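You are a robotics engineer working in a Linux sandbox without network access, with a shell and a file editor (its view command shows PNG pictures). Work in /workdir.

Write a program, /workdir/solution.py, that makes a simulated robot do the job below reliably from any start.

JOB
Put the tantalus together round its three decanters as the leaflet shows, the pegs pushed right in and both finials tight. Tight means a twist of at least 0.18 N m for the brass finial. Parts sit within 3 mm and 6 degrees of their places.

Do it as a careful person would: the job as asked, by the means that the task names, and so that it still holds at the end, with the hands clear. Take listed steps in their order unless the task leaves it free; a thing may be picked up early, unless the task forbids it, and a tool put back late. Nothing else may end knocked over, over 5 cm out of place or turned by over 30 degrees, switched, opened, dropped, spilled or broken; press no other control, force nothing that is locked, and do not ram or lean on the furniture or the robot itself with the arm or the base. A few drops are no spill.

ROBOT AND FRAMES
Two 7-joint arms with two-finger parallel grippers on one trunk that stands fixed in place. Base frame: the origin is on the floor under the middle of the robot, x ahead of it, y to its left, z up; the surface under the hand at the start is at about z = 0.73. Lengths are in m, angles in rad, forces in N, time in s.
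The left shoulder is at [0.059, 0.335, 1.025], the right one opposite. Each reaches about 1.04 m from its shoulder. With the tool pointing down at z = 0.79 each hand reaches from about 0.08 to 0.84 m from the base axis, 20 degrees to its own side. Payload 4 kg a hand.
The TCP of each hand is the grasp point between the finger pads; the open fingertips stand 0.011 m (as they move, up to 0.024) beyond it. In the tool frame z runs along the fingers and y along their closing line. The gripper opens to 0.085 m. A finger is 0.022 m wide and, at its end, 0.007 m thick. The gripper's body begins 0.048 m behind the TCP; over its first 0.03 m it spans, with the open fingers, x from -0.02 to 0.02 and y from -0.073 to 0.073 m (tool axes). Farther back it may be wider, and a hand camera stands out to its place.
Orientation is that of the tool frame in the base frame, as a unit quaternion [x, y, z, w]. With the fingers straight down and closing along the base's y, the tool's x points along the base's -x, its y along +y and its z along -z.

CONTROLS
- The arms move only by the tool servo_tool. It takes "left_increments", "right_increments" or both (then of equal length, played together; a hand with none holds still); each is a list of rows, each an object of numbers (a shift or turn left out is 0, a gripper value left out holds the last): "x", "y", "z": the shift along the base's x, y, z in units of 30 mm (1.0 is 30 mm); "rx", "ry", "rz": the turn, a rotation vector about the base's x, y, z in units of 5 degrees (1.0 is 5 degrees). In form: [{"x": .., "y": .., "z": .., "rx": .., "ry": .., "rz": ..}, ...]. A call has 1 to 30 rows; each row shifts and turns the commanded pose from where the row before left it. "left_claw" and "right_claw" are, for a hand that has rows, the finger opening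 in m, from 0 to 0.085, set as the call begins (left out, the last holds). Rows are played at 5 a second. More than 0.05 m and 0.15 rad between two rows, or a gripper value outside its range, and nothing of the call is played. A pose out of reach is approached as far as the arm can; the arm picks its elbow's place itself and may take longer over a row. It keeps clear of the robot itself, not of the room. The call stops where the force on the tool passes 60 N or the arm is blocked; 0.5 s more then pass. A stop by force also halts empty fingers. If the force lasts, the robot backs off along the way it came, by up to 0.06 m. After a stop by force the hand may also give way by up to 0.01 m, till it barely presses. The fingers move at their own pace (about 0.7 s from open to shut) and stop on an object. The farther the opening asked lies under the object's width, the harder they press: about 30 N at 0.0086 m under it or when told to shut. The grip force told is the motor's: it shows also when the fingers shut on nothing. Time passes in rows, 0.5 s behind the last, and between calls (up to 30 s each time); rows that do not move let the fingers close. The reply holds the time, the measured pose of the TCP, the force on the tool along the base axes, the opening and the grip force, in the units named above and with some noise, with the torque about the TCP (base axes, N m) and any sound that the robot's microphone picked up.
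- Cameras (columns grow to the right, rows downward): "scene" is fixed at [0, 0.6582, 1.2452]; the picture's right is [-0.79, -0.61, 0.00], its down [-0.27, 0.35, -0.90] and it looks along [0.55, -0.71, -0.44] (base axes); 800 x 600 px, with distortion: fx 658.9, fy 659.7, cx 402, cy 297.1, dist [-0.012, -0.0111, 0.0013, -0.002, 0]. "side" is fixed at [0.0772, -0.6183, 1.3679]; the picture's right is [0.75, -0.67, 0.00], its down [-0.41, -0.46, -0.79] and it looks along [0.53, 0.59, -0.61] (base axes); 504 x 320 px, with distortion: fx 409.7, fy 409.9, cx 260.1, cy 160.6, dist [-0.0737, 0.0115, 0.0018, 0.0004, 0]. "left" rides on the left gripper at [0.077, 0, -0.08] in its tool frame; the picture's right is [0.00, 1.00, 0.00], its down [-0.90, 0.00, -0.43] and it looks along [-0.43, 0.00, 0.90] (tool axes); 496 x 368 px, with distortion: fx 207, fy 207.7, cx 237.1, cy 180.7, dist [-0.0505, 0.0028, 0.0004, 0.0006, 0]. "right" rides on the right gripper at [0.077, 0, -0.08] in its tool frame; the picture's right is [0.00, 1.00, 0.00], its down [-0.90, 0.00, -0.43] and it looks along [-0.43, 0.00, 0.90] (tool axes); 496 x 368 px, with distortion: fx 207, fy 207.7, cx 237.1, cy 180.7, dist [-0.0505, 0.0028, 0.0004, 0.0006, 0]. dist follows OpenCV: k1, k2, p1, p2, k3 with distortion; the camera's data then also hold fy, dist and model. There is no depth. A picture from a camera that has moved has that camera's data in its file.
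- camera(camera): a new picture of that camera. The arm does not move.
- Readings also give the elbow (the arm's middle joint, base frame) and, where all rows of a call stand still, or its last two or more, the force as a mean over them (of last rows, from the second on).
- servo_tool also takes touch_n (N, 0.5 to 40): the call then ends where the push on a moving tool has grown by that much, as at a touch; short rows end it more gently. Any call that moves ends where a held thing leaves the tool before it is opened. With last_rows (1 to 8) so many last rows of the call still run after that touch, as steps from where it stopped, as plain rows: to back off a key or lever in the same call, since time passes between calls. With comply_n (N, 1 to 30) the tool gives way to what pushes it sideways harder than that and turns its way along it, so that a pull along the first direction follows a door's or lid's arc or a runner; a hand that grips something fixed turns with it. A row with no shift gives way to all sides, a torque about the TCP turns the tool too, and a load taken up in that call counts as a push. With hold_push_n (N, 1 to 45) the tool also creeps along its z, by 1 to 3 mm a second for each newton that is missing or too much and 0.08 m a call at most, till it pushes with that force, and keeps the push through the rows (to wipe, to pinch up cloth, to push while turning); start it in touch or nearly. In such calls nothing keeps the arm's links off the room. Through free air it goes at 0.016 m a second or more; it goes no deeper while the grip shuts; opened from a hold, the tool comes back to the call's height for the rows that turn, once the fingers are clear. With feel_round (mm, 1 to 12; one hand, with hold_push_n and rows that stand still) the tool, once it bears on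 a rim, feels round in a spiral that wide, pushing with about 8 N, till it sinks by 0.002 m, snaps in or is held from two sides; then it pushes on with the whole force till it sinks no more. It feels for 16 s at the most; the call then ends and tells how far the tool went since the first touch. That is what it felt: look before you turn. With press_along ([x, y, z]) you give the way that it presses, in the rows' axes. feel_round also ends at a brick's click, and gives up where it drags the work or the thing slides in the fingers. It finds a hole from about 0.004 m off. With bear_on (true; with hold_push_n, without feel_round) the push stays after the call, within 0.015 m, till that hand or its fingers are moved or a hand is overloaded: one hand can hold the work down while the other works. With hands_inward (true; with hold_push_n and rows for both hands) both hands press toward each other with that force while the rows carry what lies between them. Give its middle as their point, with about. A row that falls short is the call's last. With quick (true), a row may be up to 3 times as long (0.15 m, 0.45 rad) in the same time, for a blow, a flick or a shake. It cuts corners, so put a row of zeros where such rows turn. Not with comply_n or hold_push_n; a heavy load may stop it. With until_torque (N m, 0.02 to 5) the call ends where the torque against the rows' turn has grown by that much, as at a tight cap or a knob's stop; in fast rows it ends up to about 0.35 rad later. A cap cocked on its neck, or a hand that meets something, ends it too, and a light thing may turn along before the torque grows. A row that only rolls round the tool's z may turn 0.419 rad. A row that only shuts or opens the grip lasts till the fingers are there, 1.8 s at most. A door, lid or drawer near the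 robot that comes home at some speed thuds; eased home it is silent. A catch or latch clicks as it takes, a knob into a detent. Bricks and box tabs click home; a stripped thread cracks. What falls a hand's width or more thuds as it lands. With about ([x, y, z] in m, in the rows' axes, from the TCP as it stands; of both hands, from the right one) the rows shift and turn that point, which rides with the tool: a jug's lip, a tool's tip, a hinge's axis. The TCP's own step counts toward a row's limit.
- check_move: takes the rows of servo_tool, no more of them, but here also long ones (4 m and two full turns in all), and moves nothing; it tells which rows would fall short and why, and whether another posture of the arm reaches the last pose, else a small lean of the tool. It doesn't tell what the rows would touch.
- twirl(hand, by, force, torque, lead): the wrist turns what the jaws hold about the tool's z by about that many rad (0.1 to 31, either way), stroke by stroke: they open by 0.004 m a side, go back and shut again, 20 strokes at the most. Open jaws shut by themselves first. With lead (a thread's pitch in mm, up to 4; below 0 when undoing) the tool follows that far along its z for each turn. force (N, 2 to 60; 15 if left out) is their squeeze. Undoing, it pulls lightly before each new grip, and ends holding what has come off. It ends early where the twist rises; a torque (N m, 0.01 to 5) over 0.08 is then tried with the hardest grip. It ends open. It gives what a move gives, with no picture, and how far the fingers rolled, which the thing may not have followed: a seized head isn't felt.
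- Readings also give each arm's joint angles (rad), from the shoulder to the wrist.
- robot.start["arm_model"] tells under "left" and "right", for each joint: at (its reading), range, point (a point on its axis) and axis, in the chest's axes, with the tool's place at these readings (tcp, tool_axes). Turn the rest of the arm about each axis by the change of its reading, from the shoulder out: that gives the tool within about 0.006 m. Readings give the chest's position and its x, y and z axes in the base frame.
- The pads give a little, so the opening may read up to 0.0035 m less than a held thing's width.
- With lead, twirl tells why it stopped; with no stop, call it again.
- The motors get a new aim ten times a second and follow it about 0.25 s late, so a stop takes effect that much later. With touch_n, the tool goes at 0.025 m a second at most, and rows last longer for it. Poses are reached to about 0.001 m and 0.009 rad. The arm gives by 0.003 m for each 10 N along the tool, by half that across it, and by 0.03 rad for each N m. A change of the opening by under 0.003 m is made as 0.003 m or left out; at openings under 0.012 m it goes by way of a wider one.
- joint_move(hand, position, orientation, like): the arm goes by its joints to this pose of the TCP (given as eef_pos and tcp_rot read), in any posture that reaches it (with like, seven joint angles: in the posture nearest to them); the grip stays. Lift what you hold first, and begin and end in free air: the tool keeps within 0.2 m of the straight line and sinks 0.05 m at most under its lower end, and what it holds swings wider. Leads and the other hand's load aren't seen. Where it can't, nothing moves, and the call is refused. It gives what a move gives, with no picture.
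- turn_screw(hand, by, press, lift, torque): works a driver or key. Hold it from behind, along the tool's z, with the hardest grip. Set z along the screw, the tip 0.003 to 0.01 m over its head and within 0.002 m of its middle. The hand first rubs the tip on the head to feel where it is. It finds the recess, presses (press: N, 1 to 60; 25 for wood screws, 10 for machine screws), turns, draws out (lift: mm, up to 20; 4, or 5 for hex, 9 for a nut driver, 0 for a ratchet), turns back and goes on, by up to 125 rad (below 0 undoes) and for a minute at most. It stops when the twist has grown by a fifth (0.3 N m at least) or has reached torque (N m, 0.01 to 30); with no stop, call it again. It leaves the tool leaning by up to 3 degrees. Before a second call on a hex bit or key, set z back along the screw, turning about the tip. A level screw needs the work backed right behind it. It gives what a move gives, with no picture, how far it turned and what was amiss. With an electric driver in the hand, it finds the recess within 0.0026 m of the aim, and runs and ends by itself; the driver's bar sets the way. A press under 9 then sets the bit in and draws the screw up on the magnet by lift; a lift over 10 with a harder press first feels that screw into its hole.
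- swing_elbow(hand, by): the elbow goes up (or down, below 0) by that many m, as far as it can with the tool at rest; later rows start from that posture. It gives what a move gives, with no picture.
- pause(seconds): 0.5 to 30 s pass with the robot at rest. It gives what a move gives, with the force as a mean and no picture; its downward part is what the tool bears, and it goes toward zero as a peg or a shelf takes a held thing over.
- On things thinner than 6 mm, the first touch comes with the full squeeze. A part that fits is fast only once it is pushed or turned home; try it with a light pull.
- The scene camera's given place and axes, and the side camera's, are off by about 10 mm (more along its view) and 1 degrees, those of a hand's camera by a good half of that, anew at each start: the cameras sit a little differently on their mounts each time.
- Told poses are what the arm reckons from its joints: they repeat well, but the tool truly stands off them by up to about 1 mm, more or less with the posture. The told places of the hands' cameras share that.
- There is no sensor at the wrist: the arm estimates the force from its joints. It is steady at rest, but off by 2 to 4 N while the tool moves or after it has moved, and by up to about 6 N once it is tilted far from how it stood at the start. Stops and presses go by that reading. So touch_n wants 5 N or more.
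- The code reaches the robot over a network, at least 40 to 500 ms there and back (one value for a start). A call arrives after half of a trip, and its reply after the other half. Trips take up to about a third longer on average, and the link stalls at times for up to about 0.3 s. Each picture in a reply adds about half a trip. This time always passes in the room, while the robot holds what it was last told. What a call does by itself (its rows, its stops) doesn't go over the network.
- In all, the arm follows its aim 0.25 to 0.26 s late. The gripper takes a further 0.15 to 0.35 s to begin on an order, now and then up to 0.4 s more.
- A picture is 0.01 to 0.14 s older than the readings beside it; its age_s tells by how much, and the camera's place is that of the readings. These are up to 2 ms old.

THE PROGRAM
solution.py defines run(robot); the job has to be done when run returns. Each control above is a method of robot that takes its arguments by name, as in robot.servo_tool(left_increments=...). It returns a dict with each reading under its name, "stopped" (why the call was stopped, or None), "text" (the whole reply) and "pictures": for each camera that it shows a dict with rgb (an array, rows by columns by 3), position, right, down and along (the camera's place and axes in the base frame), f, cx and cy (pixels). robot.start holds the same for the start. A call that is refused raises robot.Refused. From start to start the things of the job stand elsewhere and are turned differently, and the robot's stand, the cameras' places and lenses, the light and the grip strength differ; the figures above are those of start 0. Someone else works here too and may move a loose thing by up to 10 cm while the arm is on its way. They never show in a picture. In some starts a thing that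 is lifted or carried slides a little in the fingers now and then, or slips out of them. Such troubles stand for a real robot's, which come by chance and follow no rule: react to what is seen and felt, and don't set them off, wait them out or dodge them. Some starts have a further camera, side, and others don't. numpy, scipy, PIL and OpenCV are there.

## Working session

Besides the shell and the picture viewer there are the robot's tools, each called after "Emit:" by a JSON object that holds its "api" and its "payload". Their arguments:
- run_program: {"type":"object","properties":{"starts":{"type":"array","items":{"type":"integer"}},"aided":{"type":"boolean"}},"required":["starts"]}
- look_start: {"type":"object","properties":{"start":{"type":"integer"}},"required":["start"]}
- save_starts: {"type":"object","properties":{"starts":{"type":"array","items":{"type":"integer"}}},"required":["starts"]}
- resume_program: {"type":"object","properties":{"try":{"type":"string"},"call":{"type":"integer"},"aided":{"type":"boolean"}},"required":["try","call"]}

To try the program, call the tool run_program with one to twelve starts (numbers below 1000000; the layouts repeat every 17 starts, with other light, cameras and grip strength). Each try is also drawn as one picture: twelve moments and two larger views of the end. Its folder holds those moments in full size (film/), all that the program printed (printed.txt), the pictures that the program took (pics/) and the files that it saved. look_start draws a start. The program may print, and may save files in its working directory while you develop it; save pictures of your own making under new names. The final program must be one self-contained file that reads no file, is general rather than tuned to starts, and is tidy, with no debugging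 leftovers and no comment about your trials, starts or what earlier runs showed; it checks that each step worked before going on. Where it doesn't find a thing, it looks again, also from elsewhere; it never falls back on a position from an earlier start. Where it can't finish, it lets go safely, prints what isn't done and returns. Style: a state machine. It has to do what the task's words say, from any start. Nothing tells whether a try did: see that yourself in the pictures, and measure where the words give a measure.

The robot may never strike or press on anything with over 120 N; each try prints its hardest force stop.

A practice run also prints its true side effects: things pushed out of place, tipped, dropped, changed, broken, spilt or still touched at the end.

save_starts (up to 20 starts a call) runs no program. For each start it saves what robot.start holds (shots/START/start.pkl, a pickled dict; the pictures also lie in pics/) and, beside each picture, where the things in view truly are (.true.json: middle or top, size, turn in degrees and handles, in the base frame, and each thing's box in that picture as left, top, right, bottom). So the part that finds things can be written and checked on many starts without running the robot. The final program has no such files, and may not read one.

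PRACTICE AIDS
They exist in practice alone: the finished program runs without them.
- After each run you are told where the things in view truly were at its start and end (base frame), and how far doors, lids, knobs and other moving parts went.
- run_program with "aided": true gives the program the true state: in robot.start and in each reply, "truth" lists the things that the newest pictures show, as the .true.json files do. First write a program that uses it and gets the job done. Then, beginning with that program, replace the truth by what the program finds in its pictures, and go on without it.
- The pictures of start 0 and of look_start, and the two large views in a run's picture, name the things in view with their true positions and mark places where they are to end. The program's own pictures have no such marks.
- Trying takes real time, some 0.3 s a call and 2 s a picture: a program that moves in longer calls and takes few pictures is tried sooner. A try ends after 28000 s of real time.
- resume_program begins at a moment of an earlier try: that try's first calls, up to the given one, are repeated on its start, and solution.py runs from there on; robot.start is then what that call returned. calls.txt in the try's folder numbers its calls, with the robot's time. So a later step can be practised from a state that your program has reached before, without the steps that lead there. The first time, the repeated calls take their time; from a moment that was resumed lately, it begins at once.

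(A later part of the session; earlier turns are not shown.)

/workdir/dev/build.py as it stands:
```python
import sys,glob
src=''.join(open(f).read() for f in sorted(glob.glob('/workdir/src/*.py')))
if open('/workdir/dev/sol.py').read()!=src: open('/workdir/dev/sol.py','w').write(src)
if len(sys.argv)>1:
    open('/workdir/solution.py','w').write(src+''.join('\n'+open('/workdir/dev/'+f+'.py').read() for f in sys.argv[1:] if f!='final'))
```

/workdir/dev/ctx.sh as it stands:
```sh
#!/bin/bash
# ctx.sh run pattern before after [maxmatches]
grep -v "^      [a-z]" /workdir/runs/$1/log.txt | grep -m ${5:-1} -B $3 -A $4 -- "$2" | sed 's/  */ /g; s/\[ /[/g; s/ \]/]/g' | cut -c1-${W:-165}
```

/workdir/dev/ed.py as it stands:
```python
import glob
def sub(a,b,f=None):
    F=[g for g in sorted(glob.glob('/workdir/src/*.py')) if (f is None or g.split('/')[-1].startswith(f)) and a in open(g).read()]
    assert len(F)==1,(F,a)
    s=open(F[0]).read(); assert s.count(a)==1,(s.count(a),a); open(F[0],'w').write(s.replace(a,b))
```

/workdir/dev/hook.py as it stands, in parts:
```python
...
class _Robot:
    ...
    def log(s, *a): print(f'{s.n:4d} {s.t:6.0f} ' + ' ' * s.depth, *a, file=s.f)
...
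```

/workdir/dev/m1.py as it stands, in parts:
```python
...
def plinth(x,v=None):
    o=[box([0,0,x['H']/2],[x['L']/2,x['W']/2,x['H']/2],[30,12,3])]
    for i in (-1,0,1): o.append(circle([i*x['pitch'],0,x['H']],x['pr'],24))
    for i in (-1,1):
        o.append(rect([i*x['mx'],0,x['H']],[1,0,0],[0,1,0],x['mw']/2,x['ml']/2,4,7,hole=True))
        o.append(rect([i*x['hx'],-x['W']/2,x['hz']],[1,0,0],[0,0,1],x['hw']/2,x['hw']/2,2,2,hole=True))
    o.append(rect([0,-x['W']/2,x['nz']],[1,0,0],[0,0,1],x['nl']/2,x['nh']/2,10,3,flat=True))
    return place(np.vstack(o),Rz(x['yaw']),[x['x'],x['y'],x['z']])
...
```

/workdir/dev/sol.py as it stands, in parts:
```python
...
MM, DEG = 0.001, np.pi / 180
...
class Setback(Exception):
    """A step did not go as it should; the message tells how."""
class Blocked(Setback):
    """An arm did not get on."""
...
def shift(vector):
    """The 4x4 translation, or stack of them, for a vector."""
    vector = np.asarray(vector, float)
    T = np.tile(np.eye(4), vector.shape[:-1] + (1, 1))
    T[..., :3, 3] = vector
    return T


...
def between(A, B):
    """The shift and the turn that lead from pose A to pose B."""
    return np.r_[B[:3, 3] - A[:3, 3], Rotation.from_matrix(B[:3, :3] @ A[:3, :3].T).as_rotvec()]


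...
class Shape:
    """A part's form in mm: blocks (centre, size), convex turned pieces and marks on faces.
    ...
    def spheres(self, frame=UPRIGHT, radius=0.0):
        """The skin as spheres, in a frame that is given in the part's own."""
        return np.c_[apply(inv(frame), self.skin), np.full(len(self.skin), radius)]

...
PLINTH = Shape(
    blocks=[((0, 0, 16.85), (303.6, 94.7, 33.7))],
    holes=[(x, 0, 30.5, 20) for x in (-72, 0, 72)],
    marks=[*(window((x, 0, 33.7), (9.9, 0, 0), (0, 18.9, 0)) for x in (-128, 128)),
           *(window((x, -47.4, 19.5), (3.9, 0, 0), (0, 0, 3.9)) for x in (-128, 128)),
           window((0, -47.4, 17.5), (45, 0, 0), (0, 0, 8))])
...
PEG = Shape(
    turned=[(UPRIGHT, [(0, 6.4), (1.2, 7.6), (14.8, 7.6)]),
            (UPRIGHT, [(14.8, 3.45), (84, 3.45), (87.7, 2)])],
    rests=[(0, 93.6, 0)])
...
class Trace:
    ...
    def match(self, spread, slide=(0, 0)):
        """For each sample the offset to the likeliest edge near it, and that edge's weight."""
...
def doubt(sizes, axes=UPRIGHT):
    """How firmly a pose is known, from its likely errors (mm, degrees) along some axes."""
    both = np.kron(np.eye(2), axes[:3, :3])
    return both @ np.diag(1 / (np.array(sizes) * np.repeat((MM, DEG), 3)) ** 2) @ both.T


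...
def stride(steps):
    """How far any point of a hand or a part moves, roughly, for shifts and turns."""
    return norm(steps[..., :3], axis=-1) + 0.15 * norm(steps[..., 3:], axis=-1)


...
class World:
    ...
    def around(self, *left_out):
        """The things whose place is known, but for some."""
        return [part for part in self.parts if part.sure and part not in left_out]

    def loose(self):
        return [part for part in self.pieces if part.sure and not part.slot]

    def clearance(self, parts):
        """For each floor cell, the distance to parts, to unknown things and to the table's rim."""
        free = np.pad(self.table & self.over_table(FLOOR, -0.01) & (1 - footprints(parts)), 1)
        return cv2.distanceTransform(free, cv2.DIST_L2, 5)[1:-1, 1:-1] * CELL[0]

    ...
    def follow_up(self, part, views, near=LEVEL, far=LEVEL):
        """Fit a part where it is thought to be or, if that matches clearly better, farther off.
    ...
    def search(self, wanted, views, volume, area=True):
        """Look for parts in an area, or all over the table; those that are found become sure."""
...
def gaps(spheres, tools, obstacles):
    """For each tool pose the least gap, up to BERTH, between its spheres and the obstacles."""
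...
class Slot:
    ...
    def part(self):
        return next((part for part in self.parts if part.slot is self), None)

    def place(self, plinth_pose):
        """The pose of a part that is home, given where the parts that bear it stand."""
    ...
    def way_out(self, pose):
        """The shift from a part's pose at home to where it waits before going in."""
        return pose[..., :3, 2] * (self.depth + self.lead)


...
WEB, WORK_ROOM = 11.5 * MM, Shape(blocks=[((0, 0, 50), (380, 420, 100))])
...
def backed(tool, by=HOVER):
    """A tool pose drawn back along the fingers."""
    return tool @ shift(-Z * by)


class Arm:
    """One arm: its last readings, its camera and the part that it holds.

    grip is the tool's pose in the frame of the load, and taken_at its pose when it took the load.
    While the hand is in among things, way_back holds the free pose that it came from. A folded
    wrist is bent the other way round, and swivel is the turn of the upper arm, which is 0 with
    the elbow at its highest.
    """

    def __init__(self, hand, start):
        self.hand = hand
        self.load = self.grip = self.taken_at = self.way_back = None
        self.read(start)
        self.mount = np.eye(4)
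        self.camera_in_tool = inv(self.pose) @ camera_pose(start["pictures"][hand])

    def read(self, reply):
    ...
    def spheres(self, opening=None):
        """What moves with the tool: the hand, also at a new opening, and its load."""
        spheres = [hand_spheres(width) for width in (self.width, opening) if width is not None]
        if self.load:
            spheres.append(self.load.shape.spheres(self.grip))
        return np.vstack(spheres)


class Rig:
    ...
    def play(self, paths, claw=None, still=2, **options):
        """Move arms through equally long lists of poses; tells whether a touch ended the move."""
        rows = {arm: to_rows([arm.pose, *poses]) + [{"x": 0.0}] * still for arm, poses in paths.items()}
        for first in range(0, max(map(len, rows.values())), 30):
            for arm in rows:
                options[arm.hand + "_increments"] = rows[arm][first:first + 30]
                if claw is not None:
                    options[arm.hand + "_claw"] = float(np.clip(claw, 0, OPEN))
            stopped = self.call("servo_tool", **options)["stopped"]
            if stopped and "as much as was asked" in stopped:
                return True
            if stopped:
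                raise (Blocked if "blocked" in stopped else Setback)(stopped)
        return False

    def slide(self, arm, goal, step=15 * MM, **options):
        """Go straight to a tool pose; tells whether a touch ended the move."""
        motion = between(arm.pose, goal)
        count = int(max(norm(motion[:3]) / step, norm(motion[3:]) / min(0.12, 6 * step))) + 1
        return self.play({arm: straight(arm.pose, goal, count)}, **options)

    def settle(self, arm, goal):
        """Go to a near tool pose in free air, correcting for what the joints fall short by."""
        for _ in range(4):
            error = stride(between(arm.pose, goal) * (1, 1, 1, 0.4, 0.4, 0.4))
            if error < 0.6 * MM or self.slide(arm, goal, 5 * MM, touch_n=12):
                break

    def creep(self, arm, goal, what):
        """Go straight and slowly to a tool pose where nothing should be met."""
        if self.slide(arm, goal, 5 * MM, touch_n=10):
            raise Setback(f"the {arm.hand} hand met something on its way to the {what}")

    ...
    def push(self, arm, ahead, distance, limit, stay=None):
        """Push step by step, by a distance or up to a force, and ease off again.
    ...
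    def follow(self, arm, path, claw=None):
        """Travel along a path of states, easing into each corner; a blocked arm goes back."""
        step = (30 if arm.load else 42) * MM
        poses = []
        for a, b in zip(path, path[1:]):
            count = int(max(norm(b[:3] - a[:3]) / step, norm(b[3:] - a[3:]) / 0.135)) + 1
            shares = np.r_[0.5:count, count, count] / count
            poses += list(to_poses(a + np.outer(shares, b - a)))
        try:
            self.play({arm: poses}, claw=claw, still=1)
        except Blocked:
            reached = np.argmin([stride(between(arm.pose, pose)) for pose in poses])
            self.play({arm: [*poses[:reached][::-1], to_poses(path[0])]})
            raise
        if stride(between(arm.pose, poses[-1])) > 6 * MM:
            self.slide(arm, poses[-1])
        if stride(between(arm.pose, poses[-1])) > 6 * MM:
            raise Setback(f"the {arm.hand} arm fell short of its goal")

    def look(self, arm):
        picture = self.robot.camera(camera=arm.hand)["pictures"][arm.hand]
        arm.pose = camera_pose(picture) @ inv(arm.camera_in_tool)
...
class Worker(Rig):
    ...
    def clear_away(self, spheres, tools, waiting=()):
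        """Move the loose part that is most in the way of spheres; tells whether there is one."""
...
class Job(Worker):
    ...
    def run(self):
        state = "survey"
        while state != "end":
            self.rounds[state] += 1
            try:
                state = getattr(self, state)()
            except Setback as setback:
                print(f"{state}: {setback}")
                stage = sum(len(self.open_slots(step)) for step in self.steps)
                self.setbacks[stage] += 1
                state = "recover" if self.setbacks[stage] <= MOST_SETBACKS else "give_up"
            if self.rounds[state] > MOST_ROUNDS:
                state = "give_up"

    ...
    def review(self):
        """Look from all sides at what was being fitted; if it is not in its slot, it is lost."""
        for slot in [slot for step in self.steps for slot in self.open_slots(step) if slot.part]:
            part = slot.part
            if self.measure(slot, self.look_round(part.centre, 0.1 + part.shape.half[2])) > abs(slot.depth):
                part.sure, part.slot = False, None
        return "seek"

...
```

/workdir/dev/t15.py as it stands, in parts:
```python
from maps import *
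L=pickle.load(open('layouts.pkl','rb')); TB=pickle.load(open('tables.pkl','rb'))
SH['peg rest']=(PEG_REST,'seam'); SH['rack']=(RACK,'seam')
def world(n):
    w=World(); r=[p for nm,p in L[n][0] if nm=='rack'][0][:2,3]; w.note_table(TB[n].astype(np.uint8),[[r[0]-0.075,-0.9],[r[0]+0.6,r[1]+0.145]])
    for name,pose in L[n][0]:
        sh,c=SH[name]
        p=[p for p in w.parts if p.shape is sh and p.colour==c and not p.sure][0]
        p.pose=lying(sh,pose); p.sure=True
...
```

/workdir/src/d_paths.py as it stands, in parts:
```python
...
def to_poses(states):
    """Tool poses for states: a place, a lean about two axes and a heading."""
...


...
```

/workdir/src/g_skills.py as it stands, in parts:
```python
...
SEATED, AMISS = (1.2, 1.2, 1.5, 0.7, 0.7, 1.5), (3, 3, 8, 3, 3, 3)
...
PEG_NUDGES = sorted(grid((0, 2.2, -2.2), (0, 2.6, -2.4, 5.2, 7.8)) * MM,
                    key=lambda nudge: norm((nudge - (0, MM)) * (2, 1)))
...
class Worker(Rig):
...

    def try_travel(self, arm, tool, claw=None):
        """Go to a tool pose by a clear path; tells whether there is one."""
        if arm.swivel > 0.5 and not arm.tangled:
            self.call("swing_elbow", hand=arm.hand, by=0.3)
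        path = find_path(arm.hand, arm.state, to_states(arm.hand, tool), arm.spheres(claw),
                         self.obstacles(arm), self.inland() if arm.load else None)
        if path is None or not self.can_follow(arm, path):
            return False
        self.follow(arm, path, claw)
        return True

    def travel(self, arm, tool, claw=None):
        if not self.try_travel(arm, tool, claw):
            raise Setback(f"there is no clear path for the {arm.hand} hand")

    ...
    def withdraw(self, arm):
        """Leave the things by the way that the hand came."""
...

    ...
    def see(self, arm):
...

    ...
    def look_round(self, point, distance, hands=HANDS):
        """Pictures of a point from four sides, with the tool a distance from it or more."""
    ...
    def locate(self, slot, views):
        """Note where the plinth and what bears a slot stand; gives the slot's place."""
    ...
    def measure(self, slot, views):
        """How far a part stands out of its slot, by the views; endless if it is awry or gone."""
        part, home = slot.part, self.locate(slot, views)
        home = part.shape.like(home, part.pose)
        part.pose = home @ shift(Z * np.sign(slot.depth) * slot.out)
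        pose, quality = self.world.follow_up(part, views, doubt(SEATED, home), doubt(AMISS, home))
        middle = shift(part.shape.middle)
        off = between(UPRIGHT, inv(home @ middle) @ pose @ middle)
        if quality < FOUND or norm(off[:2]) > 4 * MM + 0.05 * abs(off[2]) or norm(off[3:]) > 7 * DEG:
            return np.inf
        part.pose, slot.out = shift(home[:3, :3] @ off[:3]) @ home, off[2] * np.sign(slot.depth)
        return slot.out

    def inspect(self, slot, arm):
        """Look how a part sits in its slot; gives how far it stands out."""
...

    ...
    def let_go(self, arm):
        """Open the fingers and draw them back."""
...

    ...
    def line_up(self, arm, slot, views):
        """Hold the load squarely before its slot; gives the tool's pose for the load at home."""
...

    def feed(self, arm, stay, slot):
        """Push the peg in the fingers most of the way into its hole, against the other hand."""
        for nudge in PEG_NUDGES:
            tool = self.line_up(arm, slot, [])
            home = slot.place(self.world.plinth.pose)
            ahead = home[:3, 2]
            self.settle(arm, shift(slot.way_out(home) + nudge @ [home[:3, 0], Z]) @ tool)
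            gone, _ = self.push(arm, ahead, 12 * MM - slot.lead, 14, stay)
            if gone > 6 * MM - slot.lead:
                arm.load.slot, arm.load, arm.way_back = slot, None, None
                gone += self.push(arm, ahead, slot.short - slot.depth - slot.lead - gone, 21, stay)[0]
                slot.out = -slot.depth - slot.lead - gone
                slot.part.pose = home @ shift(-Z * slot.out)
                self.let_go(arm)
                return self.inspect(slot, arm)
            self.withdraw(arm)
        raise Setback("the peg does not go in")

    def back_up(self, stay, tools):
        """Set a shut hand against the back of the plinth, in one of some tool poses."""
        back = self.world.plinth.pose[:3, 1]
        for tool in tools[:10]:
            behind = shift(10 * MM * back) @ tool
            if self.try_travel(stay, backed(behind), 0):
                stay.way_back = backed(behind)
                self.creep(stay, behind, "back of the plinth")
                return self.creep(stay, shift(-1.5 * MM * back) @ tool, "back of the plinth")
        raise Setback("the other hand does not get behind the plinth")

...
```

```bash
cd /workdir/dev; cat > e1.py <<'EOF'
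from ed import sub
s=open('/workdir/src/g_skills.py').read()
old=s[s.index('    def feed(self'):s.index('    def back_up(self')]
sub(old,'''    def feed(self, arm, stay, slot):
        """Push the peg in the fingers most of the way into its hole, against the other hand.

        A peg that hardly goes has met the rim, unless it draws the plinth along on its way back.
        """
        peg, way = arm.load, slot.short - slot.depth - slot.lead
        for nudge in PEG_NUDGES:
            tool = self.line_up(arm, slot, [])
            home = slot.place(self.world.plinth.pose)
            ahead = home[:3, 2]
            self.settle(arm, shift(slot.way_out(home) + nudge @ [home[:3, 0], Z]) @ tool)
            peg.slot, slot.out, arm.way_back = slot, -slot.depth, arm.pose
            for limit in (18, 25):
                gone, _ = self.push(arm, ahead, way, limit, stay)
                if gone > 11 * MM - slot.lead:
                    arm.load, arm.way_back = None, backed(arm.pose)
                    gone += self.push(arm, ahead, way - gone, 22, stay)[0]
                    slot.out = way - gone - slot.short
                    peg.pose = home @ shift(-Z * slot.out)
                    self.let_go(arm)
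                    return self.inspect(slot, arm)
                self.withdraw(arm)
                if between(self.locate(slot, [self.see(arm)]), home)[:3] @ ahead < 6 * MM:
                    break
            peg.slot = None
        raise Setback("the peg does not go in")

''')
sub('''        part.pose = home @ shift(Z * np.sign(slot.depth) * slot.out)
        pose, quality = self.world.follow_up(part, views, doubt(SEATED, home), doubt(AMISS, home))
        middle''','''        outs = np.linspace(0, -slot.depth, 10) if part.shape is PEG and len(views) > 2 else []
        fits = []
        for out in [*outs, slot.out]:
            part.pose = home @ shift(Z * np.sign(slot.depth) * out)
            fit = self.world.follow_up(part, views, doubt(SEATED, home), doubt(AMISS, home))
            fits.append((*fit, 0.1 * (out != slot.out)))
        pose, quality, _ = max(fits, key=lambda fit: fit[1] - fit[2])
        middle''')
sub('''            if self.measure(slot, self.look_round(part.centre, 0.1 + part.shape.half[2])) > abs(slot.depth):
                part.sure, part.slot = False, None
''','''            part.sure = self.measure(slot, self.look_round(part.centre, 0.1 + part.shape.half[2])) < abs(slot.depth)
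            if not part.sure:
                part.slot = None
''')
sub('''        """The things whose place is known, but for some."""
        return [part for part in self.parts if part.sure and part not in left_out]
''','''        """The things whose place is known, but for some; a plinth in doubt counts where it was."""
        return [part for part in self.parts if part not in left_out
                and (part.sure or (part is self.plinth and part.pose is not None))]
''')
sub('''                self.setbacks[stage] += 1
''','''                self.setbacks[stage] += 1
                if isinstance(setback, Blocked) or self.setbacks[stage] % 3 == 0:
                    self.world.plinth.sure = False
''')
sub('''                raise (Blocked if "blocked" in stopped else Setback)(stopped)''','''                raise (Setback if "left the tool" in stopped else Blocked)(stopped)''')
sub('''            raise Setback(f"the {arm.hand} hand met something on its way to the {what}")''','''            raise Blocked(f"the {arm.hand} hand met something on its way to the {what}")''')
sub('''        try:
            self.play({arm: poses}, claw=claw, still=1)
        except Blocked:
            reached = np.argmin([stride(between(arm.pose, pose)) for pose in poses])
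            self.play({arm: [*poses[:reached][::-1], to_poses(path[0])]})
            raise
        if stride(between(arm.pose, poses[-1])) > 6 * MM:
            self.slide(arm, poses[-1])
        if stride(between(arm.pose, poses[-1])) > 6 * MM:
            raise Setback(f"the {arm.hand} arm fell short of its goal")
''','''        try:
            self.play({arm: poses}, claw=claw, still=1)
            if stride(between(arm.pose, poses[-1])) > 6 * MM:
                self.slide(arm, poses[-1])
            if stride(between(arm.pose, poses[-1])) > 6 * MM:
                raise Blocked(f"the {arm.hand} arm fell short of its goal")
        except Blocked:
            arm.missed.append(poses[-1])
            reached = np.argmin([stride(between(arm.pose, pose)) for pose in poses])
            self.play({arm: [*poses[:reached][::-1], to_poses(path[0])]})
            raise
''')
sub('''        self.load = self.grip = self.taken_at = self.way_back = None
''','''        self.load = self.grip = self.taken_at = self.way_back = None
        self.missed = []
''')
sub('''    While the hand is in among things, way_back holds the free pose that it came from. A folded
    wrist is bent the other way round, and swivel is the turn of the upper arm, which is 0 with
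    the elbow at its highest.
''','''    While the hand is in among things, way_back holds the free pose that it came from. missed
    lists the goals on the way to which it was blocked. A folded wrist is bent the other way
    round, and swivel is the turn of the upper arm, which is 0 with the elbow at its highest.
''')
sub('''    def try_travel(self, arm, tool, claw=None):
        """Go to a tool pose by a clear path; tells whether there is one."""
''','''    def try_travel(self, arm, tool, claw=None, most_misses=1):
        """Go to a tool pose by a clear path; tells whether there is one."""
        if sum(stride(between(tool, missed)) < 15 * MM for missed in arm.missed) > most_misses:
            return False
''')
sub('''        if not self.try_travel(arm, tool, claw):
            raise''','''        if not self.try_travel(arm, tool, claw, np.inf):
            raise''')
EOF
python3 e1.py; python3 build.py; cat ../src/d_paths.py
```

```text
# ---------------------------------------------------------------- reach and paths

SHOULDERS = {hand: np.array([0.06, 0.335 * OUTWARD[hand], 1.025]) for hand in HANDS}
UPPER_ARM, FOREARM, WRIST = 0.4208, 0.3143, 0.3095
BERTH = 20 * MM


def reach(hand, tools):
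    """For tool poses: the span from shoulder to wrist, and the forearm's direction with the elbow up."""
    span = tools[..., :3, 3] - WRIST * tools[..., :3, 2] - SHOULDERS[hand]
    length, along = norm(span, axis=-1, keepdims=True), unit(span)
    up = unit(Z - along * along[..., 2:])
    cos = np.clip((FOREARM ** 2 + length ** 2 - UPPER_ARM ** 2) / (2 * FOREARM * length), -1, 1)
    return span, along * cos - up * np.sqrt(1 - cos ** 2)


def posture(hand, tools):
    """For tool poses: the wrist's distance and bearing from the shoulder, its bend and twist."""
    span, forearm = reach(hand, tools)
    x, y, z = np.einsum("...ij,...i->j...", tools[..., :3, :3], forearm)
    return (norm(span, axis=-1), np.arctan2(span[..., 1], span[..., 0]),
            np.arccos(z.clip(-1, 1)), np.arctan2(-y, -x) % (2 * np.pi))


def skeleton(hand, tools):
    """For each tool pose, points along the arm from its shoulder to the hand's body."""
    span, forearm = reach(hand, tools)
    joints = [0 * span, span - FOREARM * forearm, span, span + 0.6 * WRIST * tools[..., :3, 2]]
    return SHOULDERS[hand] + np.concatenate(
        [np.linspace(a, b, 10, axis=-2) for a, b in zip(joints, joints[1:])], -2)


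def to_poses(states):
    """Tool poses for states: a place, a lean about two axes and a heading."""
    lean = states[..., 3:] * (1, 1, 0)
    return shift(states[..., :3]) @ turn(states[..., 5:] * Z) @ turn(lean) @ DOWN


def wound(angle, near):
    """An angle with the whole turns added that bring it nearest to another."""
    return angle + 2 * np.pi * np.round((near - angle) / (2 * np.pi))


def to_states(hand, tools, twist=None):
    """The states of tool poses, with the heading wound as the wrist is, or would be."""
    up = -tools[..., :3, 2]
    lean = unit(np.cross(Z, up)) * np.arccos(up[..., 2:].clip(-1, 1))
    level = turn(-lean) @ tools @ DOWN
    _, bearing, _, likely = posture(hand, tools)
    heading = wound(np.arctan2(level[..., 1, 0], level[..., 0, 0]),
                    bearing + (likely if twist is None else twist))
    lean = np.einsum("...ij,...i->...j", level[..., :3, :3], lean)
    return np.concatenate([tools[..., :3, 3], lean[..., :2], heading[..., None]], -1)


def leeway(hand, states):
    """How well the arm reaches states: 1 is with ease, below 0 not at all."""
    length, bearing, bend, twist = posture(hand, to_poses(states))
    twist = wound(twist, states[..., 5] - bearing)
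    return np.minimum(1, np.min([(0.728 - length) / 0.06, (length - 0.248) / 0.07,
                                 (1.98 - bend) / 0.2, (bend - 0.25) / 0.45,
                                 (168 * DEG - abs(twist - np.pi)) / (20 * DEG)], axis=0))


def headroom(spheres, tools):
    """For each tool pose, how far the spheres that it carries stay over the table."""
    return (tools[..., 2, :3] @ spheres[:, :3].T - spheres[:, 3]).min(-1) + tools[..., 2, 3] - TABLE


def gaps(spheres, tools, obstacles):
    """For each tool pose the least gap, up to BERTH, between its spheres and the obstacles."""
    centres = apply(tools, spheres[:, :3]).reshape(-1, 3)
    radii = np.tile(spheres[:, 3], len(centres) // len(spheres))
    least = np.full(len(centres), BERTH)
    lows, highs = centres.T - radii - BERTH, centres.T + radii + BERTH
    for part in obstacles:
        skin = apply(part.pose, part.shape.skin)
        near = np.flatnonzero((lows[1] < skin[:, 1].max()) & (highs[1] > skin[:, 1].min())
                              & (lows[0] < skin[:, 0].max()) & (highs[0] > skin[:, 0].min())
                              & (lows[2] < skin[:, 2].max()))
        if len(near):
            gap = part.shape.distance(apply(inv(part.pose), centres[near])) - radii[near]
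            least[near] = np.minimum(least[near], gap)
    return least.reshape(*tools.shape[:-2], len(spheres)).min(-1)


def effort(hand, tools, ways, spheres, obstacles, least_gap=2.5 * MM):
    """The cost of tool poses from which the tool is also to go by each of some shifts.

    It grows where the arm is stretched or the room is tight, and is endless where it can't be done.
    """
    ways = [np.broadcast_to(way, tools.shape[:-2] + (3,)) for way in ways]
    states = to_states(hand, tools)
    ease = np.min([leeway(hand, states + np.concatenate([way, 0 * way], -1))
                   for way in (0 * ways[0], *ways)], axis=0)
    gap = np.where((ease > 0) & (headroom(spheres, tools) > 1.5 * MM), BERTH, -1)
    for way in (0 * ways[0], *ways, *(way / 2 for way in ways)):
        fine = gap > least_gap
        if fine.any():
            gap[fine] = np.minimum(gap[fine], gaps(spheres, shift(way[fine]) @ tools[fine], obstacles))
    return np.where(gap > least_gap, 1.5 * (1 - ease) ** 2 + 2 * (1 - gap / BERTH) ** 4, np.inf)


def waypoints(hand, start, goal):
    """States that a path between two states may go by."""
    places = [grid((0.3, 0.42, 0.54), np.arange(-0.45, 0.46, 0.15), (0.9, 1.0, 1.1))]
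    for end in (start, goal, (start + goal) / 2):
        inward = unit((SHOULDERS[hand] - end[:3]) * (1, 1, 0))
        offsets = grid((0, 0.08, 0.18), (0, 0.03, 0.07, 0.12, 0.18, 0.25))
        places.append(end[:3] + offsets @ [inward, Z])
        places.append(end[:3] - np.outer((0.04, 0.1), to_poses(end)[:3, 2]))
    turns = [start[3:], goal[3:], start[3:] * Z, goal[3:] * Z, (start[3:] + goal[3:]) / 2]
    turns = np.array(turns)[np.unique(np.round(np.array(turns) * 8), axis=0, return_index=True)[1]]
    return np.array([np.r_[place, way] for place in np.vstack(places) for way in turns])


def find_path(hand, start, goal, spheres, obstacles, bounds=None):
    """The states at the corners of a quick, clear path between two states, or None.

    The path gives things a wide berth, except in the lanes that lead from and to its ends.
    It has its corners within the bounds, which are the least and the greatest x and y.
    """
    ends = np.array([start, goal])
    least_leeway = min(leeway(hand, start) - 0.02, 0)

    def room(states):
        tools = to_poses(states)
        return np.minimum(gaps(spheres, tools, obstacles), headroom(spheres, tools))

    end_gaps = room(ends) - 1.5 * MM

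    def allowed(states):
        away = stride(states[:, None] - ends)
        lane = np.maximum(end_gaps, BERTH / 2) + 0.2 * (away - 0.15).clip(0)
        wanted = np.minimum(end_gaps + 0.2 * away, lane).min(1).clip(max=BERTH)
        fine = leeway(hand, states) >= least_leeway
        if fine.any():
            fine[fine] = room(states[fine]) >= wanted[fine]
        return fine

    def joined(a, b):
        states = np.linspace(a, b, int(stride(b - a) / (12 * MM)) + 3)
        return allowed(states[2::5]).all() and allowed(states).all()

    if joined(*ends):
        return ends
    if not allowed(ends[1:]).all():
        return None
    nodes = waypoints(hand, *ends)
    if bounds is not None:
        nodes[:, :2] = nodes[:, :2].clip(np.minimum(bounds[0], ends[:, :2].min(0) - BERTH),
                                         np.maximum(bounds[1], ends[:, :2].max(0) + BERTH))
    nodes = nodes[allowed(nodes)]
    for way in (1, -1) if end_gaps[0] <= end_gaps[1] else (-1, 1):
        path = link_up(np.vstack([ends[::way], nodes]), joined)
        if path is not None:
            return path[::way]
    return None


def link_up(nodes, joined):
    """A short chain of joined states from the first of some to the second, or None."""
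    steps = nodes[:, None] - nodes
    costs = np.hypot(norm(steps[..., :3], axis=-1), 0.25 * norm(steps[..., 3:], axis=-1)) + 0.1
    np.fill_diagonal(costs, 0)
    spent, came_from = {0: 0.0}, {}
    offers = np.full(costs.shape, np.inf)
    offers[0, 2:] = costs[0, 2:] + 1.3 * costs[2:, 1]
    for _ in range(800):
        i, j = np.unravel_index(offers.argmin(), offers.shape)
        if np.isinf(offers[i, j]):
            break
        offers[i, j] = np.inf
        if joined(nodes[i], nodes[j]):
            spent[j], came_from[j] = spent[i] + costs[i, j], i
            offers[j] = spent[j] + costs[j] + 1.3 * costs[:, 1]
            offers[:, list(spent)] = np.inf
            if j == 1:
                chain = [1]
                while chain[0]:
                    chain.insert(0, came_from[chain[0]])
                return nodes[chain]
    return None
```

```bash
cd /workdir/dev; cat > e1.py <<'EOF'
from ed import sub
sub('''        for arm in inside:
            arm.way_back = None
''','''        for arm in inside:
            arm.way_back = None
        self.world.plinth.sure &= len(inside) < 2
''')
EOF
python3 e1.py; python3 build.py; W=150 bash ctx.sh 026_start35 "don't get at the peg" 6 60 | grep -v "fit \| go \|SWING\|look_round\|views" | head -30;  W=190 bash ctx.sh 026_start45 "folded over" 7 10
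```

```text
 219 404 put_down 
 224 410 lower F [0.3 -0.3 -0.3]
 227 415 -> [0.2 0.3 0.1 0. -0.3 -0.1] F [0.5 -1.1 -0.2]
 230 419 MOVE_PLINTH cpu 65
 230 419 SETBACK the hands don't get at the peg
 230 419 RECOVER cpu 66
 234 428 REVIEW cpu 66
 234 428 SEEK cpu 66
 262 474 SEEK cpu 71
 262 474 MAKE_ROOM cpu 71
 262 474 POSTS cpu 72
 262 474 MOVE_PLINTH cpu 72
 263 474 take peg right [496. -83. 764. 15. -0. 180.] -> [516. -597. 756. 0. -4. 120.] stop
 277 497 -> w 16.1 F [-0.1 -0.1 -0.6]
 279 503 put_down 
 283 507 lower F [0.8 -0.9 -1.3]
 286 513 -> [-0. -0.6 0.5 -0.5 -0.4 0.] F [-0.2 -0.5 -0.2]
 289 517 MOVE_PLINTH cpu 74
 302 545 MOVE_PLINTH cpu 76
 302 545 PEGS cpu 77
 305 552 take peg left [487. -32. 762. 0. -20. 0.] -> [548. 39. 763. 15. -20. 0.] 
 316 570 -> w 15.2 F [-0.3 -0.1 -0.8]
 319 573 back_up 
 323 584 -> [694 36 766 -35 4 190] F [1.1 -1.3 -1.3]
 323 584 feed 
 323 584 line_up 
 335 598 push 20.0 lim 14
 336 600 l [5.4 0.3 0.] F [0. -0.3 -0.] | r [0. 0. -0.1] F [1.1 -1.3 -1.4]
 337 602 l [5.3 0.1 -0.4] F [-4.3 0. 1.] | r [0.2 -0.2 0.2] F [1.7 -1.3 -1.2]
 338 604 l [3.8 0.3 0.3] F [-7.1 0.1 1.9] | r [0.8 0. 0.3] F [3.3 -1.7 -1.2]
 545 856 fit blue decanter held q 1.00 x1 d [0. 0. 0. 0. 0. 0.] err [1.5 -1. -0.3] tilt 0/1
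 548 860 measure 
 548 860 fit blue decanter q 1.11 x1 d [-0.2 0.3 -0.5 0.2 0.4 0.] err [0.6 -0.2 -0.5] tilt 0/0
 548 860 -> out -0.5
 548 860 DECANTERS cpu 84
 549 860 take green decanter left [791. 148. 860. 0. 60. 195.] -> [587. -21. 880. -0. 60. 193.] 
 551 874 go l [745 136 887 0 60 195] n4 14s twist 268/320 bend 0.73 q [1.134, 1.115, 1.042, 1.686, 0.445, -0.031, -1.536]
 551 874 SETBACK the left wrist has folded over on the way
 551 874 RECOVER cpu 92
 554 880 go l [420 300 1100 0 0 180] n2 4s twist 184/185 bend 1.46 q [0.086, 0.113, 0.009, 1.56, -0.003, 1.464, -0.077]
 555 886 JOINT_MOVE [-0.103, 0.162, -0.117, 1.475, 0.016, 1.506, 1.731]
 557 888 go l [430 470 1050 0 0 80] n2 2s twist 58/60 bend 1.32 q [-0.304, 0.215, 0.073, 1.602, -0.012, 1.325, 2.124]
 557 888 REVIEW cpu 92
 557 888 SEEK cpu 92
 557 888 MAKE_ROOM cpu 92
 557 888 POSTS cpu 92
 557 888 PEGS cpu 92
 557 888 DECANTERS cpu 92
```

```bash
cd /workdir; sed -n 255,349p src/a_geometry.py; grep -n "def spheres" -A8 src/a_geometry.py
```

```text
        return np.vstack([edges, outline(self.clouds, eye)]) if self.clouds else edges


PLINTH_TOP, PLINTH_FRONT, POCKET_FLOOR, POCKET_PITCH = 34 * MM, 47.5 * MM, 20 * MM, 72 * MM
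POST_SPAN, PEG_HEIGHT, PEG_HEAD, PEG_LENGTH = 128 * MM, 19.5 * MM, 16 * MM, 88 * MM
TENON, POST_TOP, STUD_TOP, BAR_THICK = 27 * MM, 186 * MM, 211 * MM, 13.5 * MM
NECK_TOP, PLUG = 134 * MM, 17 * MM

PLINTH = Shape(
    blocks=[((0, 0, 16.85), (303.6, 94.7, 33.7))],
    holes=[(x, 0, 30.5, 20) for x in (-72, 0, 72)],
    marks=[*(window((x, 0, 33.7), (9.9, 0, 0), (0, 18.9, 0)) for x in (-128, 128)),
           *(window((x, -47.4, 19.5), (3.9, 0, 0), (0, 0, 3.9)) for x in (-128, 128)),
           window((0, -47.4, 17.5), (45, 0, 0), (0, 0, 8))])
POST = Shape(
    blocks=[((0, 0, 13.7), (17.6, 36.2, 26.6)), ((0, 0, 106.5), (26, 46, 159))],
    turned=[(UPRIGHT, [(186, 2.9), (210.5, 2.9)])],
    marks=[window((0, y, 12.5), (3.9, 0, 0), (0, 0, -3.9 * np.sign(y))) for y in (-18, 18)],
    fillet=2.8, rests=[(90, 0, 0), (0, 90, 0)])
BAR = Shape(
    blocks=[((0, 0, 6.75), (292, 37.5, 13.5))],
    turned=[(shift(Z * 49.7 * MM) @ turn(Y * np.pi / 2), [(-34, 5.8), (34, 5.8)]),
            *((shift(X * x * MM), [(13.5, 5.8), (40, 5.8)]) for x in (-45, 45))],
    holes=[(x, 0, 4, -4) for x in (-128, 128)],
    rests=[(0, 0, 0), (90, 0, 0), (109, 0, 0)])
PEG = Shape(
    turned=[(UPRIGHT, [(0, 6.4), (1.2, 7.6), (14.8, 7.6)]),
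            (UPRIGHT, [(14.8, 3.45), (84, 3.45), (87.7, 2)])],
    rests=[(0, 93.6, 0)])
PEG_PAIR = Shape(turned=[(shift(Y * y * MM), profile / MM) for y in (0, 56) for _, profile in PEG.turned])
DECANTER = Shape(
    turned=[(UPRIGHT, [(0, 28), (3, 28.8), (83, 28.8), (107, 14.4)]),
            (UPRIGHT, [(107, 14.4), (134, 14.4)])],
    marks=[ring((0, 0, 134), 10.5)],
    rests=[(0, 0, 0), (0, 90, 0)])
STOPPER = Shape(
    turned=[(UPRIGHT, [(0, 7.8), (18, 9.1)]), (UPRIGHT, [(18, 12.5), (21, 12.5)]),
            (UPRIGHT, [(22, 5), (32, 14.5), (43.5, 14.5), (52, 7.8)])],
    rests=[(0, 0, 0), (0, 80, 0), (0, 115, 0), (0, 180, 0)])
FINIAL = Shape(
    turned=[(UPRIGHT, [(0, 7), (6.2, 7)]), (UPRIGHT, [(6.2, 13), (16.4, 13), (19, 10.7)]),
            (UPRIGHT, [(19, 8), (26, 3)])],
    marks=[ring((0, 0, 19), 8)],
    rests=[(0, 0, 0), (0, 90, 0), (0, 139, 0), (0, 180, 0)])
PEG_REST = Shape(blocks=[((0, 0, 8.9), (59.4, 99.4, 17.8))],
                 marks=[window((0, y, 17.8), (29.7, 0, 0), (0, 3.5, 0)) for y in (-28, 28)])
RACK = Shape(blocks=[((0, 0, 12.8), (49.5, 169.5, 25.6))],
             holes=[(0, y, 10, 15) for y in (-55, 0, 55)])
LEAFLET = Shape(blocks=[((0, 0, 163), (4, 420, 326))], rests=[(0, 36, 0)])
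LAMPS = Shape(blocks=[((520, -870, 470), (330, 360, 340))])
HAND = Shape(
    blocks=[((0, 0, -8), (24, 70, 64)), ((0, 0, -65), (44, 146, 70)), ((70, 0, -125), (60, 90, 90))],
    turned=[(UPRIGHT, [(-360, 50), (-90, 50)])])


class Part:
    """A thing on the table: its pose is in the base frame, None as long as it is not found.

    dropped_in lists the poses, on the plinth, that it takes if it falls into the slot it is bound for.
    """

    def __init__(self, name, shape, colour=None, pose=None):
        self.name, self.shape, self.colour, self.pose = name, shape, colour, pose
        self.sure, self.slot = False, None
        self.tried, self.snags, self.dropped_in = Counter(), 0, []

    @property
    def centre(self):
        return apply(self.pose, self.shape.middle)[0]


def tip_reach(width):
    """How far the fingertips stand beyond the TCP: they swing forward as the jaws shut."""
    return min(np.sqrt(0.05715 ** 2 - (width / 2 - 0.0049) ** 2) - 0.032, 0.0243)


@functools.lru_cache(64)
def hand_spheres(width):
    """The hand at an opening as spheres (x, y, z, radius) in the tool frame."""
    w, tip = width / MM / 2, tip_reach(width) / MM
    elbow = -63 - 24 * width / 0.085
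    finger = [(x, w + 3.6, tip - s, 3.8) for x in (-7.2, 0, 7.2) for s in (3.8, 11, 19, 27, 34)]
    finger += [(x, w + y, tip - s, r) for x in (-6, 6)
               for y, s, r in ((7.5, 24, 5), (10, 33, 7), (15, 42, 8), (24, 51, 9))]
    for at in (0.25, 0.5, 0.75, 1):
        finger += [(x, (w + 25) * (1 - at) + 60 * at, (tip - 51) * (1 - at) + elbow * at, 12)
                   for x in (-5, 5)]
    for at in (0.05, 0.35, 0.65):
        finger += [(x, (w + 8) * (1 - at) + 13 * at, (tip - 45) * (1 - at) - 77 * at, 7)
                   for x in (-13, 13)]
    side = finger + [(14, 13, -57, 8), (-14, 13, -57, 8), (0, 18, -69, 21), (0, 42, -82, 21),
                     (82, 9, -95, 19), (-41, 9, -94, 17), (-41, 9, -108, 17), (58, 28, -149, 20)]
    body = [(0, 0, -z, 42) for z in (118, 145, 175, 205)] + [(0, 0, -z, 52) for z in (255, 310)]
    body += [(52, 0, -112, 12), (60, 0, -149, 20)]
    return np.array(side + [(x, -y, z, r) for x, y, z, r in side] + body) * MM
248:    def spheres(self, frame=UPRIGHT, radius=0.0):
249-        """The skin as spheres, in a frame that is given in the part's own."""
250-        return np.c_[apply(inv(frame), self.skin), np.full(len(self.skin), radius)]
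251-
252-    def edges(self, eye):
253-        """The edge samples for an eye at the given place in the part's frame."""
254-        edges = rounded(self.fixed_edges, self.fillets, eye)
255-        return np.vstack([edges, outline(self.clouds, eye)]) if self.clouds else edges
256-
```

```bash
cd /workdir/dev; cat > e1.py <<'EOF'
from ed import sub
sub('''    costs[world.clearance([])''','''    pegs = [peg for peg in world.pegs if peg in world.loose()]
    costs[(gaps(PLINTH_BERTH, poses, pegs) < 8 * MM) & (stride(moves) > MM)] += 1
    costs[world.clearance([])''')
sub('''WEB, WORK_ROOM = 11.5 * MM, Shape(blocks=[((0, 0, 50), (380, 420, 100))])
''','''WEB, WORK_ROOM = 11.5 * MM, Shape(blocks=[((0, 0, 50), (380, 420, 100))])
PLINTH_BERTH = PLINTH.spheres(radius=12 * MM)
''')
sub('self.clear_away(PLINTH.spheres(radius=12 * MM),','self.clear_away(PLINTH_BERTH,')
EOF
python3 e1.py; python3 build.py; sed -n 1,200p mock.py | cut -c1-220
```

```text
from t15 import *
import traceback
class Refused(Exception): pass
class Fake:
    Refused=Refused
    def __init__(s,n):
        s.start=pickle.load(open(f'/workdir/shots/{n}/start.pkl','rb')); s.t=0; s.calls=0
        s.pose={h:toolof(s.start,h) for h in HANDS}; s.w={h:0.085 for h in HANDS}
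        s.tw={h:np.pi-OUTWARD[h]*s.start[h+'_joint angles'][6] for h in HANDS}; s.want=None; s.worst=1; s.f={h:np.zeros(3) for h in HANDS}
    def reply(s,stopped=None):
        r={'stopped':stopped,'time':s.t}
        for h in HANDS:
            r[h+'_eef_pos']=s.pose[h][:3,3]; r[h+'_tcp_rot']=Rotation.from_matrix(s.pose[h][:3,:3]).as_quat(); r[h+'_width']=s.w[h]
            r[h+'_joint angles']=[1,1,0,1,1,1]+[(np.pi-s.tw[h])*OUTWARD[h]]; r[h+'_force']=s.f[h]
        return r
    def servo_tool(s,**k):
        s.calls+=1; n=0
        for h in HANDS:
            rows=k.get(h+'_increments',[]); assert len(rows)<=30
            if h+'_increments' in k: assert rows
            t=0
            for row in rows:
                m=np.array([row.get(a,0) for a in ('x','y','z','rx','ry','rz')])*ROW_UNITS
                if norm(m[:3])>0.05 or norm(m[3:])>0.15: raise Refused(f'row {m}')
                s.pose[h]=moved(s.pose[h],m); s.tw[h]=wound(posture(h,s.pose[h])[3],s.tw[h])
                t+=max(0.2,norm(m[:3])/0.025 if 'touch_n' in k else 0)
                s.worst=min(s.worst,leeway(h,to_states(h,s.pose[h],s.tw[h])))
            n=max(n,t)
            if h+'_claw' in k: s.w[h]=k[h+'_claw'] or s.want or 0
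        s.t+=n+0.8
        return s.reply()
    def swing_elbow(s,**k): return s.reply()
    def check_move(s,**k):
        for v in k.values(): assert len(v)<=30
        s.t+=0.3; return {}
    def twirl(s,hand,by,**k): s.t+=by*5; s.w[hand]=0.038; return {'fingers rolled':by,**s.reply('the twist at the wrist rose to the torque asked for' if by>5 else None)}
class Mock(Job):
    def __init__(s,n,verbose):
        s.n=n; super().__init__(Fake(n)); s.world=world(n); s.steps=leaflet(s.world); s.v=verbose; s.legs=[]; s.world.follow_up=lambda part,*a:(part.pose,1)
    def survey(s):
        for p in s.world.parts: p.sure=True
        return 'make_room'
    def see(s,arm): s.robot.t+=0.5; return None
    def spot(s,part,views,within=0): pass
    def seek(s): return s.survey()
    def track(s,arm,view): pass
    def locate(s,slot,views): return slot.place(s.world.plinth.pose)
    def measure(s,slot,views):
        if slot.part.shape is FINIAL and getattr(s,'tight',0): slot.out=0
        slot.part.pose=s.locate(slot,views)@shift(Z*np.sign(slot.depth)*slot.out)
        return slot.out
    def tighten(s,slot): s.tight=1; super().tighten(slot); s.tight=0
    def check(s):
        s.look_round(s.world.plinth.centre+0.1*Z,0.2); return 'finish'
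    def lower(s,arm,goal): s.slide(arm,goal,4*MM,touch_n=7); return True
    def push(s,arm,ahead,distance,limit,stay=None):
        d=distance-(7*MM if limit>25 or limit==20 else 6*MM if limit==22 else 0)
        s.slide(arm,shift(ahead*d)@arm.pose); s.robot.t+=d/0.002; return d,limit+1 if limit>21 else 10
    def take(s,arm,part,leg):
        s.robot.want=leg.width
        s.legs.append(f"{part.name.split()[-1][:3]}{arm.hand[0].upper()}{'*' if leg.stop is not None else ''}")
        if s.v: print('  take',part.name,arm.hand,(to_states(arm.hand,leg.take)/MD).round(),'->',(to_states(arm.hand,leg.leave)/MD).round(),'stop' if leg.stop is not None else '',round(s.robot.t),round(time.time()-T0))
        try: super().take(arm,part,leg)
        finally: s.robot.want=None
    def move_plinth(s):
        s.robot.want=None; return super().move_plinth()
if __name__=='__main__':
    ns=[int(a) for a in sys.argv[1:] if a!='v']
    for n in ns:
        T0=time.time(); m=Mock(n,'v' in sys.argv)
        try: m.run()
        except Exception: print(traceback.format_exc(limit=-1)[-200:])
        print(f'== {n}: sim {m.robot.t:.0f} s, calls {m.robot.calls}, cpu {time.time()-T0:.0f}, leeway {m.robot.worst:.2f}',' '.join(m.legs),dict(m.setbacks),flush=True)
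```

```bash
cd /workdir; cat > dev/t84.py <<'EOF'
import glob,re,sys
import numpy as np
from collections import Counter
A=[];B=Counter();out=[];fin=[]
for f in sorted(glob.glob('/workdir/runs/02[2-9]_*/log.txt')):
    L=open(f).read().split('\n'); state=None; cur=[]
    for i,l in enumerate(L):
        m=re.match(r'\s*\d+\s+\d+\s+([A-Z_]+) cpu',l)
        if m: state=m[1]
        if state=='STOPPERS':
            if 'press_on_top' in l: B['press']+=1
            m=re.search(r'push ([\d.]+) lim (\d+)',l)
            if m:
                for k in L[i+1:i+70]:
                    g=re.search(r'-> gone (\S+) (\S+)',k)
                    if g: A.append((int(m[2]),float(m[1]),float(g[1]),float(g[2]))); break
        if state=='FINIALS' and 'twirl' in l: cur.append(l.split('twirl')[1].split()[1])
    fin.append(' '.join(f'{float(c):.0f}' for c in cur))
A=np.array(A)
print(B)
for lim in np.unique(A[:,0]):
    a=A[A[:,0]==lim]; print(lim,len(a),'dist',np.percentile(a[:,1],[0,10,50,90,100]).round(1),'gone',np.percentile(a[:,2],[0,10,50,90,100]).round(1),'F',np.percentile(a[:,3],[0,10,50,90,100]).round())
print(' | '.join(f for f in fin if f))
EOF
python3 dev/t84.py; cd dev; OMP_NUM_THREADS=1 python3 mock.py 1 | cut -c1-200
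```

```text
Counter({'press': 97})
20.0 99 dist [16.1 17.6 19.4 22.5 27.8] gone [-0.2  5.  12.4 15.7 19.1] F [13. 20. 21. 23. 24.]
22.0 97 dist [10.5 11.1 12.  18.5 24.9] gone [ 5.1  5.8  6.7 10.6 19.2] F [22. 23. 24. 25. 27.]
34.0 2 dist [ 9.6  9.9 11.  12.1 12.4] gone [3.9 4.3 5.7 7.1 7.5] F [36. 36. 36. 36. 36.]
4 12 12 10 4 12 12 9 | 4 12 12 10 4 12 12 10 | 4 12 12 10 4 12 12 10 | 4 12 12 10 4 12 12 10 | 4 12 12 10 4 12 12 10 | 4 12 12 10 4 12 12 9 | 4 12 12 10 4 12 12 9 | 4 12 12 10 4 12 12 10 | 4 12 12 10 4 12 12 10 | 4 12 12 10 4 12 12 10 | 4 12 12 10 4 12 12 10 | 4 12 12 10 4 12 12 10 | 4 12 12 10 4 12 12 10 | 4 12 12 10 4 12 12 10 | 4 12 12 10 4 12 12 9 | 4 12 12 10 4 12 12 10 | 4 12 12 10 4 12 12 10 | 4 12 12 10 4 12 12 10 | 4 12 12 10 4 12 12 10 | 4 12 12 10 4 12 12 10 | 4 12 12 10 4 12 12 11 | 4 12 12 10 | 4 12 12 10 4 12 12 10 | 4 12 12 10 4 12 12 10 | 4 12 12 10 4 12 12 9 | 4 12 12 10 4 12 12 9 | 4 12 12 10 4 12 12 10 | 4 12 12 10 4 12 12 9 | 4 12 12 10 4 12 12 10 | 4 12 12 10 4 12 12 10 | 4 12 12 10 4 12 12 10
The tantalus is together.
== 1: sim 977 s, calls 226, cpu 24, leeway 0.07 barR* posR posR stoR* finR* pegL stoR* pegL decL decL decR stoR stoR stoR barR finR* finL finR {}
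```

```bash
cd /workdir
python3 dev/build.py hook; mkdir -p backup/src_027; cp src/*.py backup/src_027/
```

```text
(no output)
```

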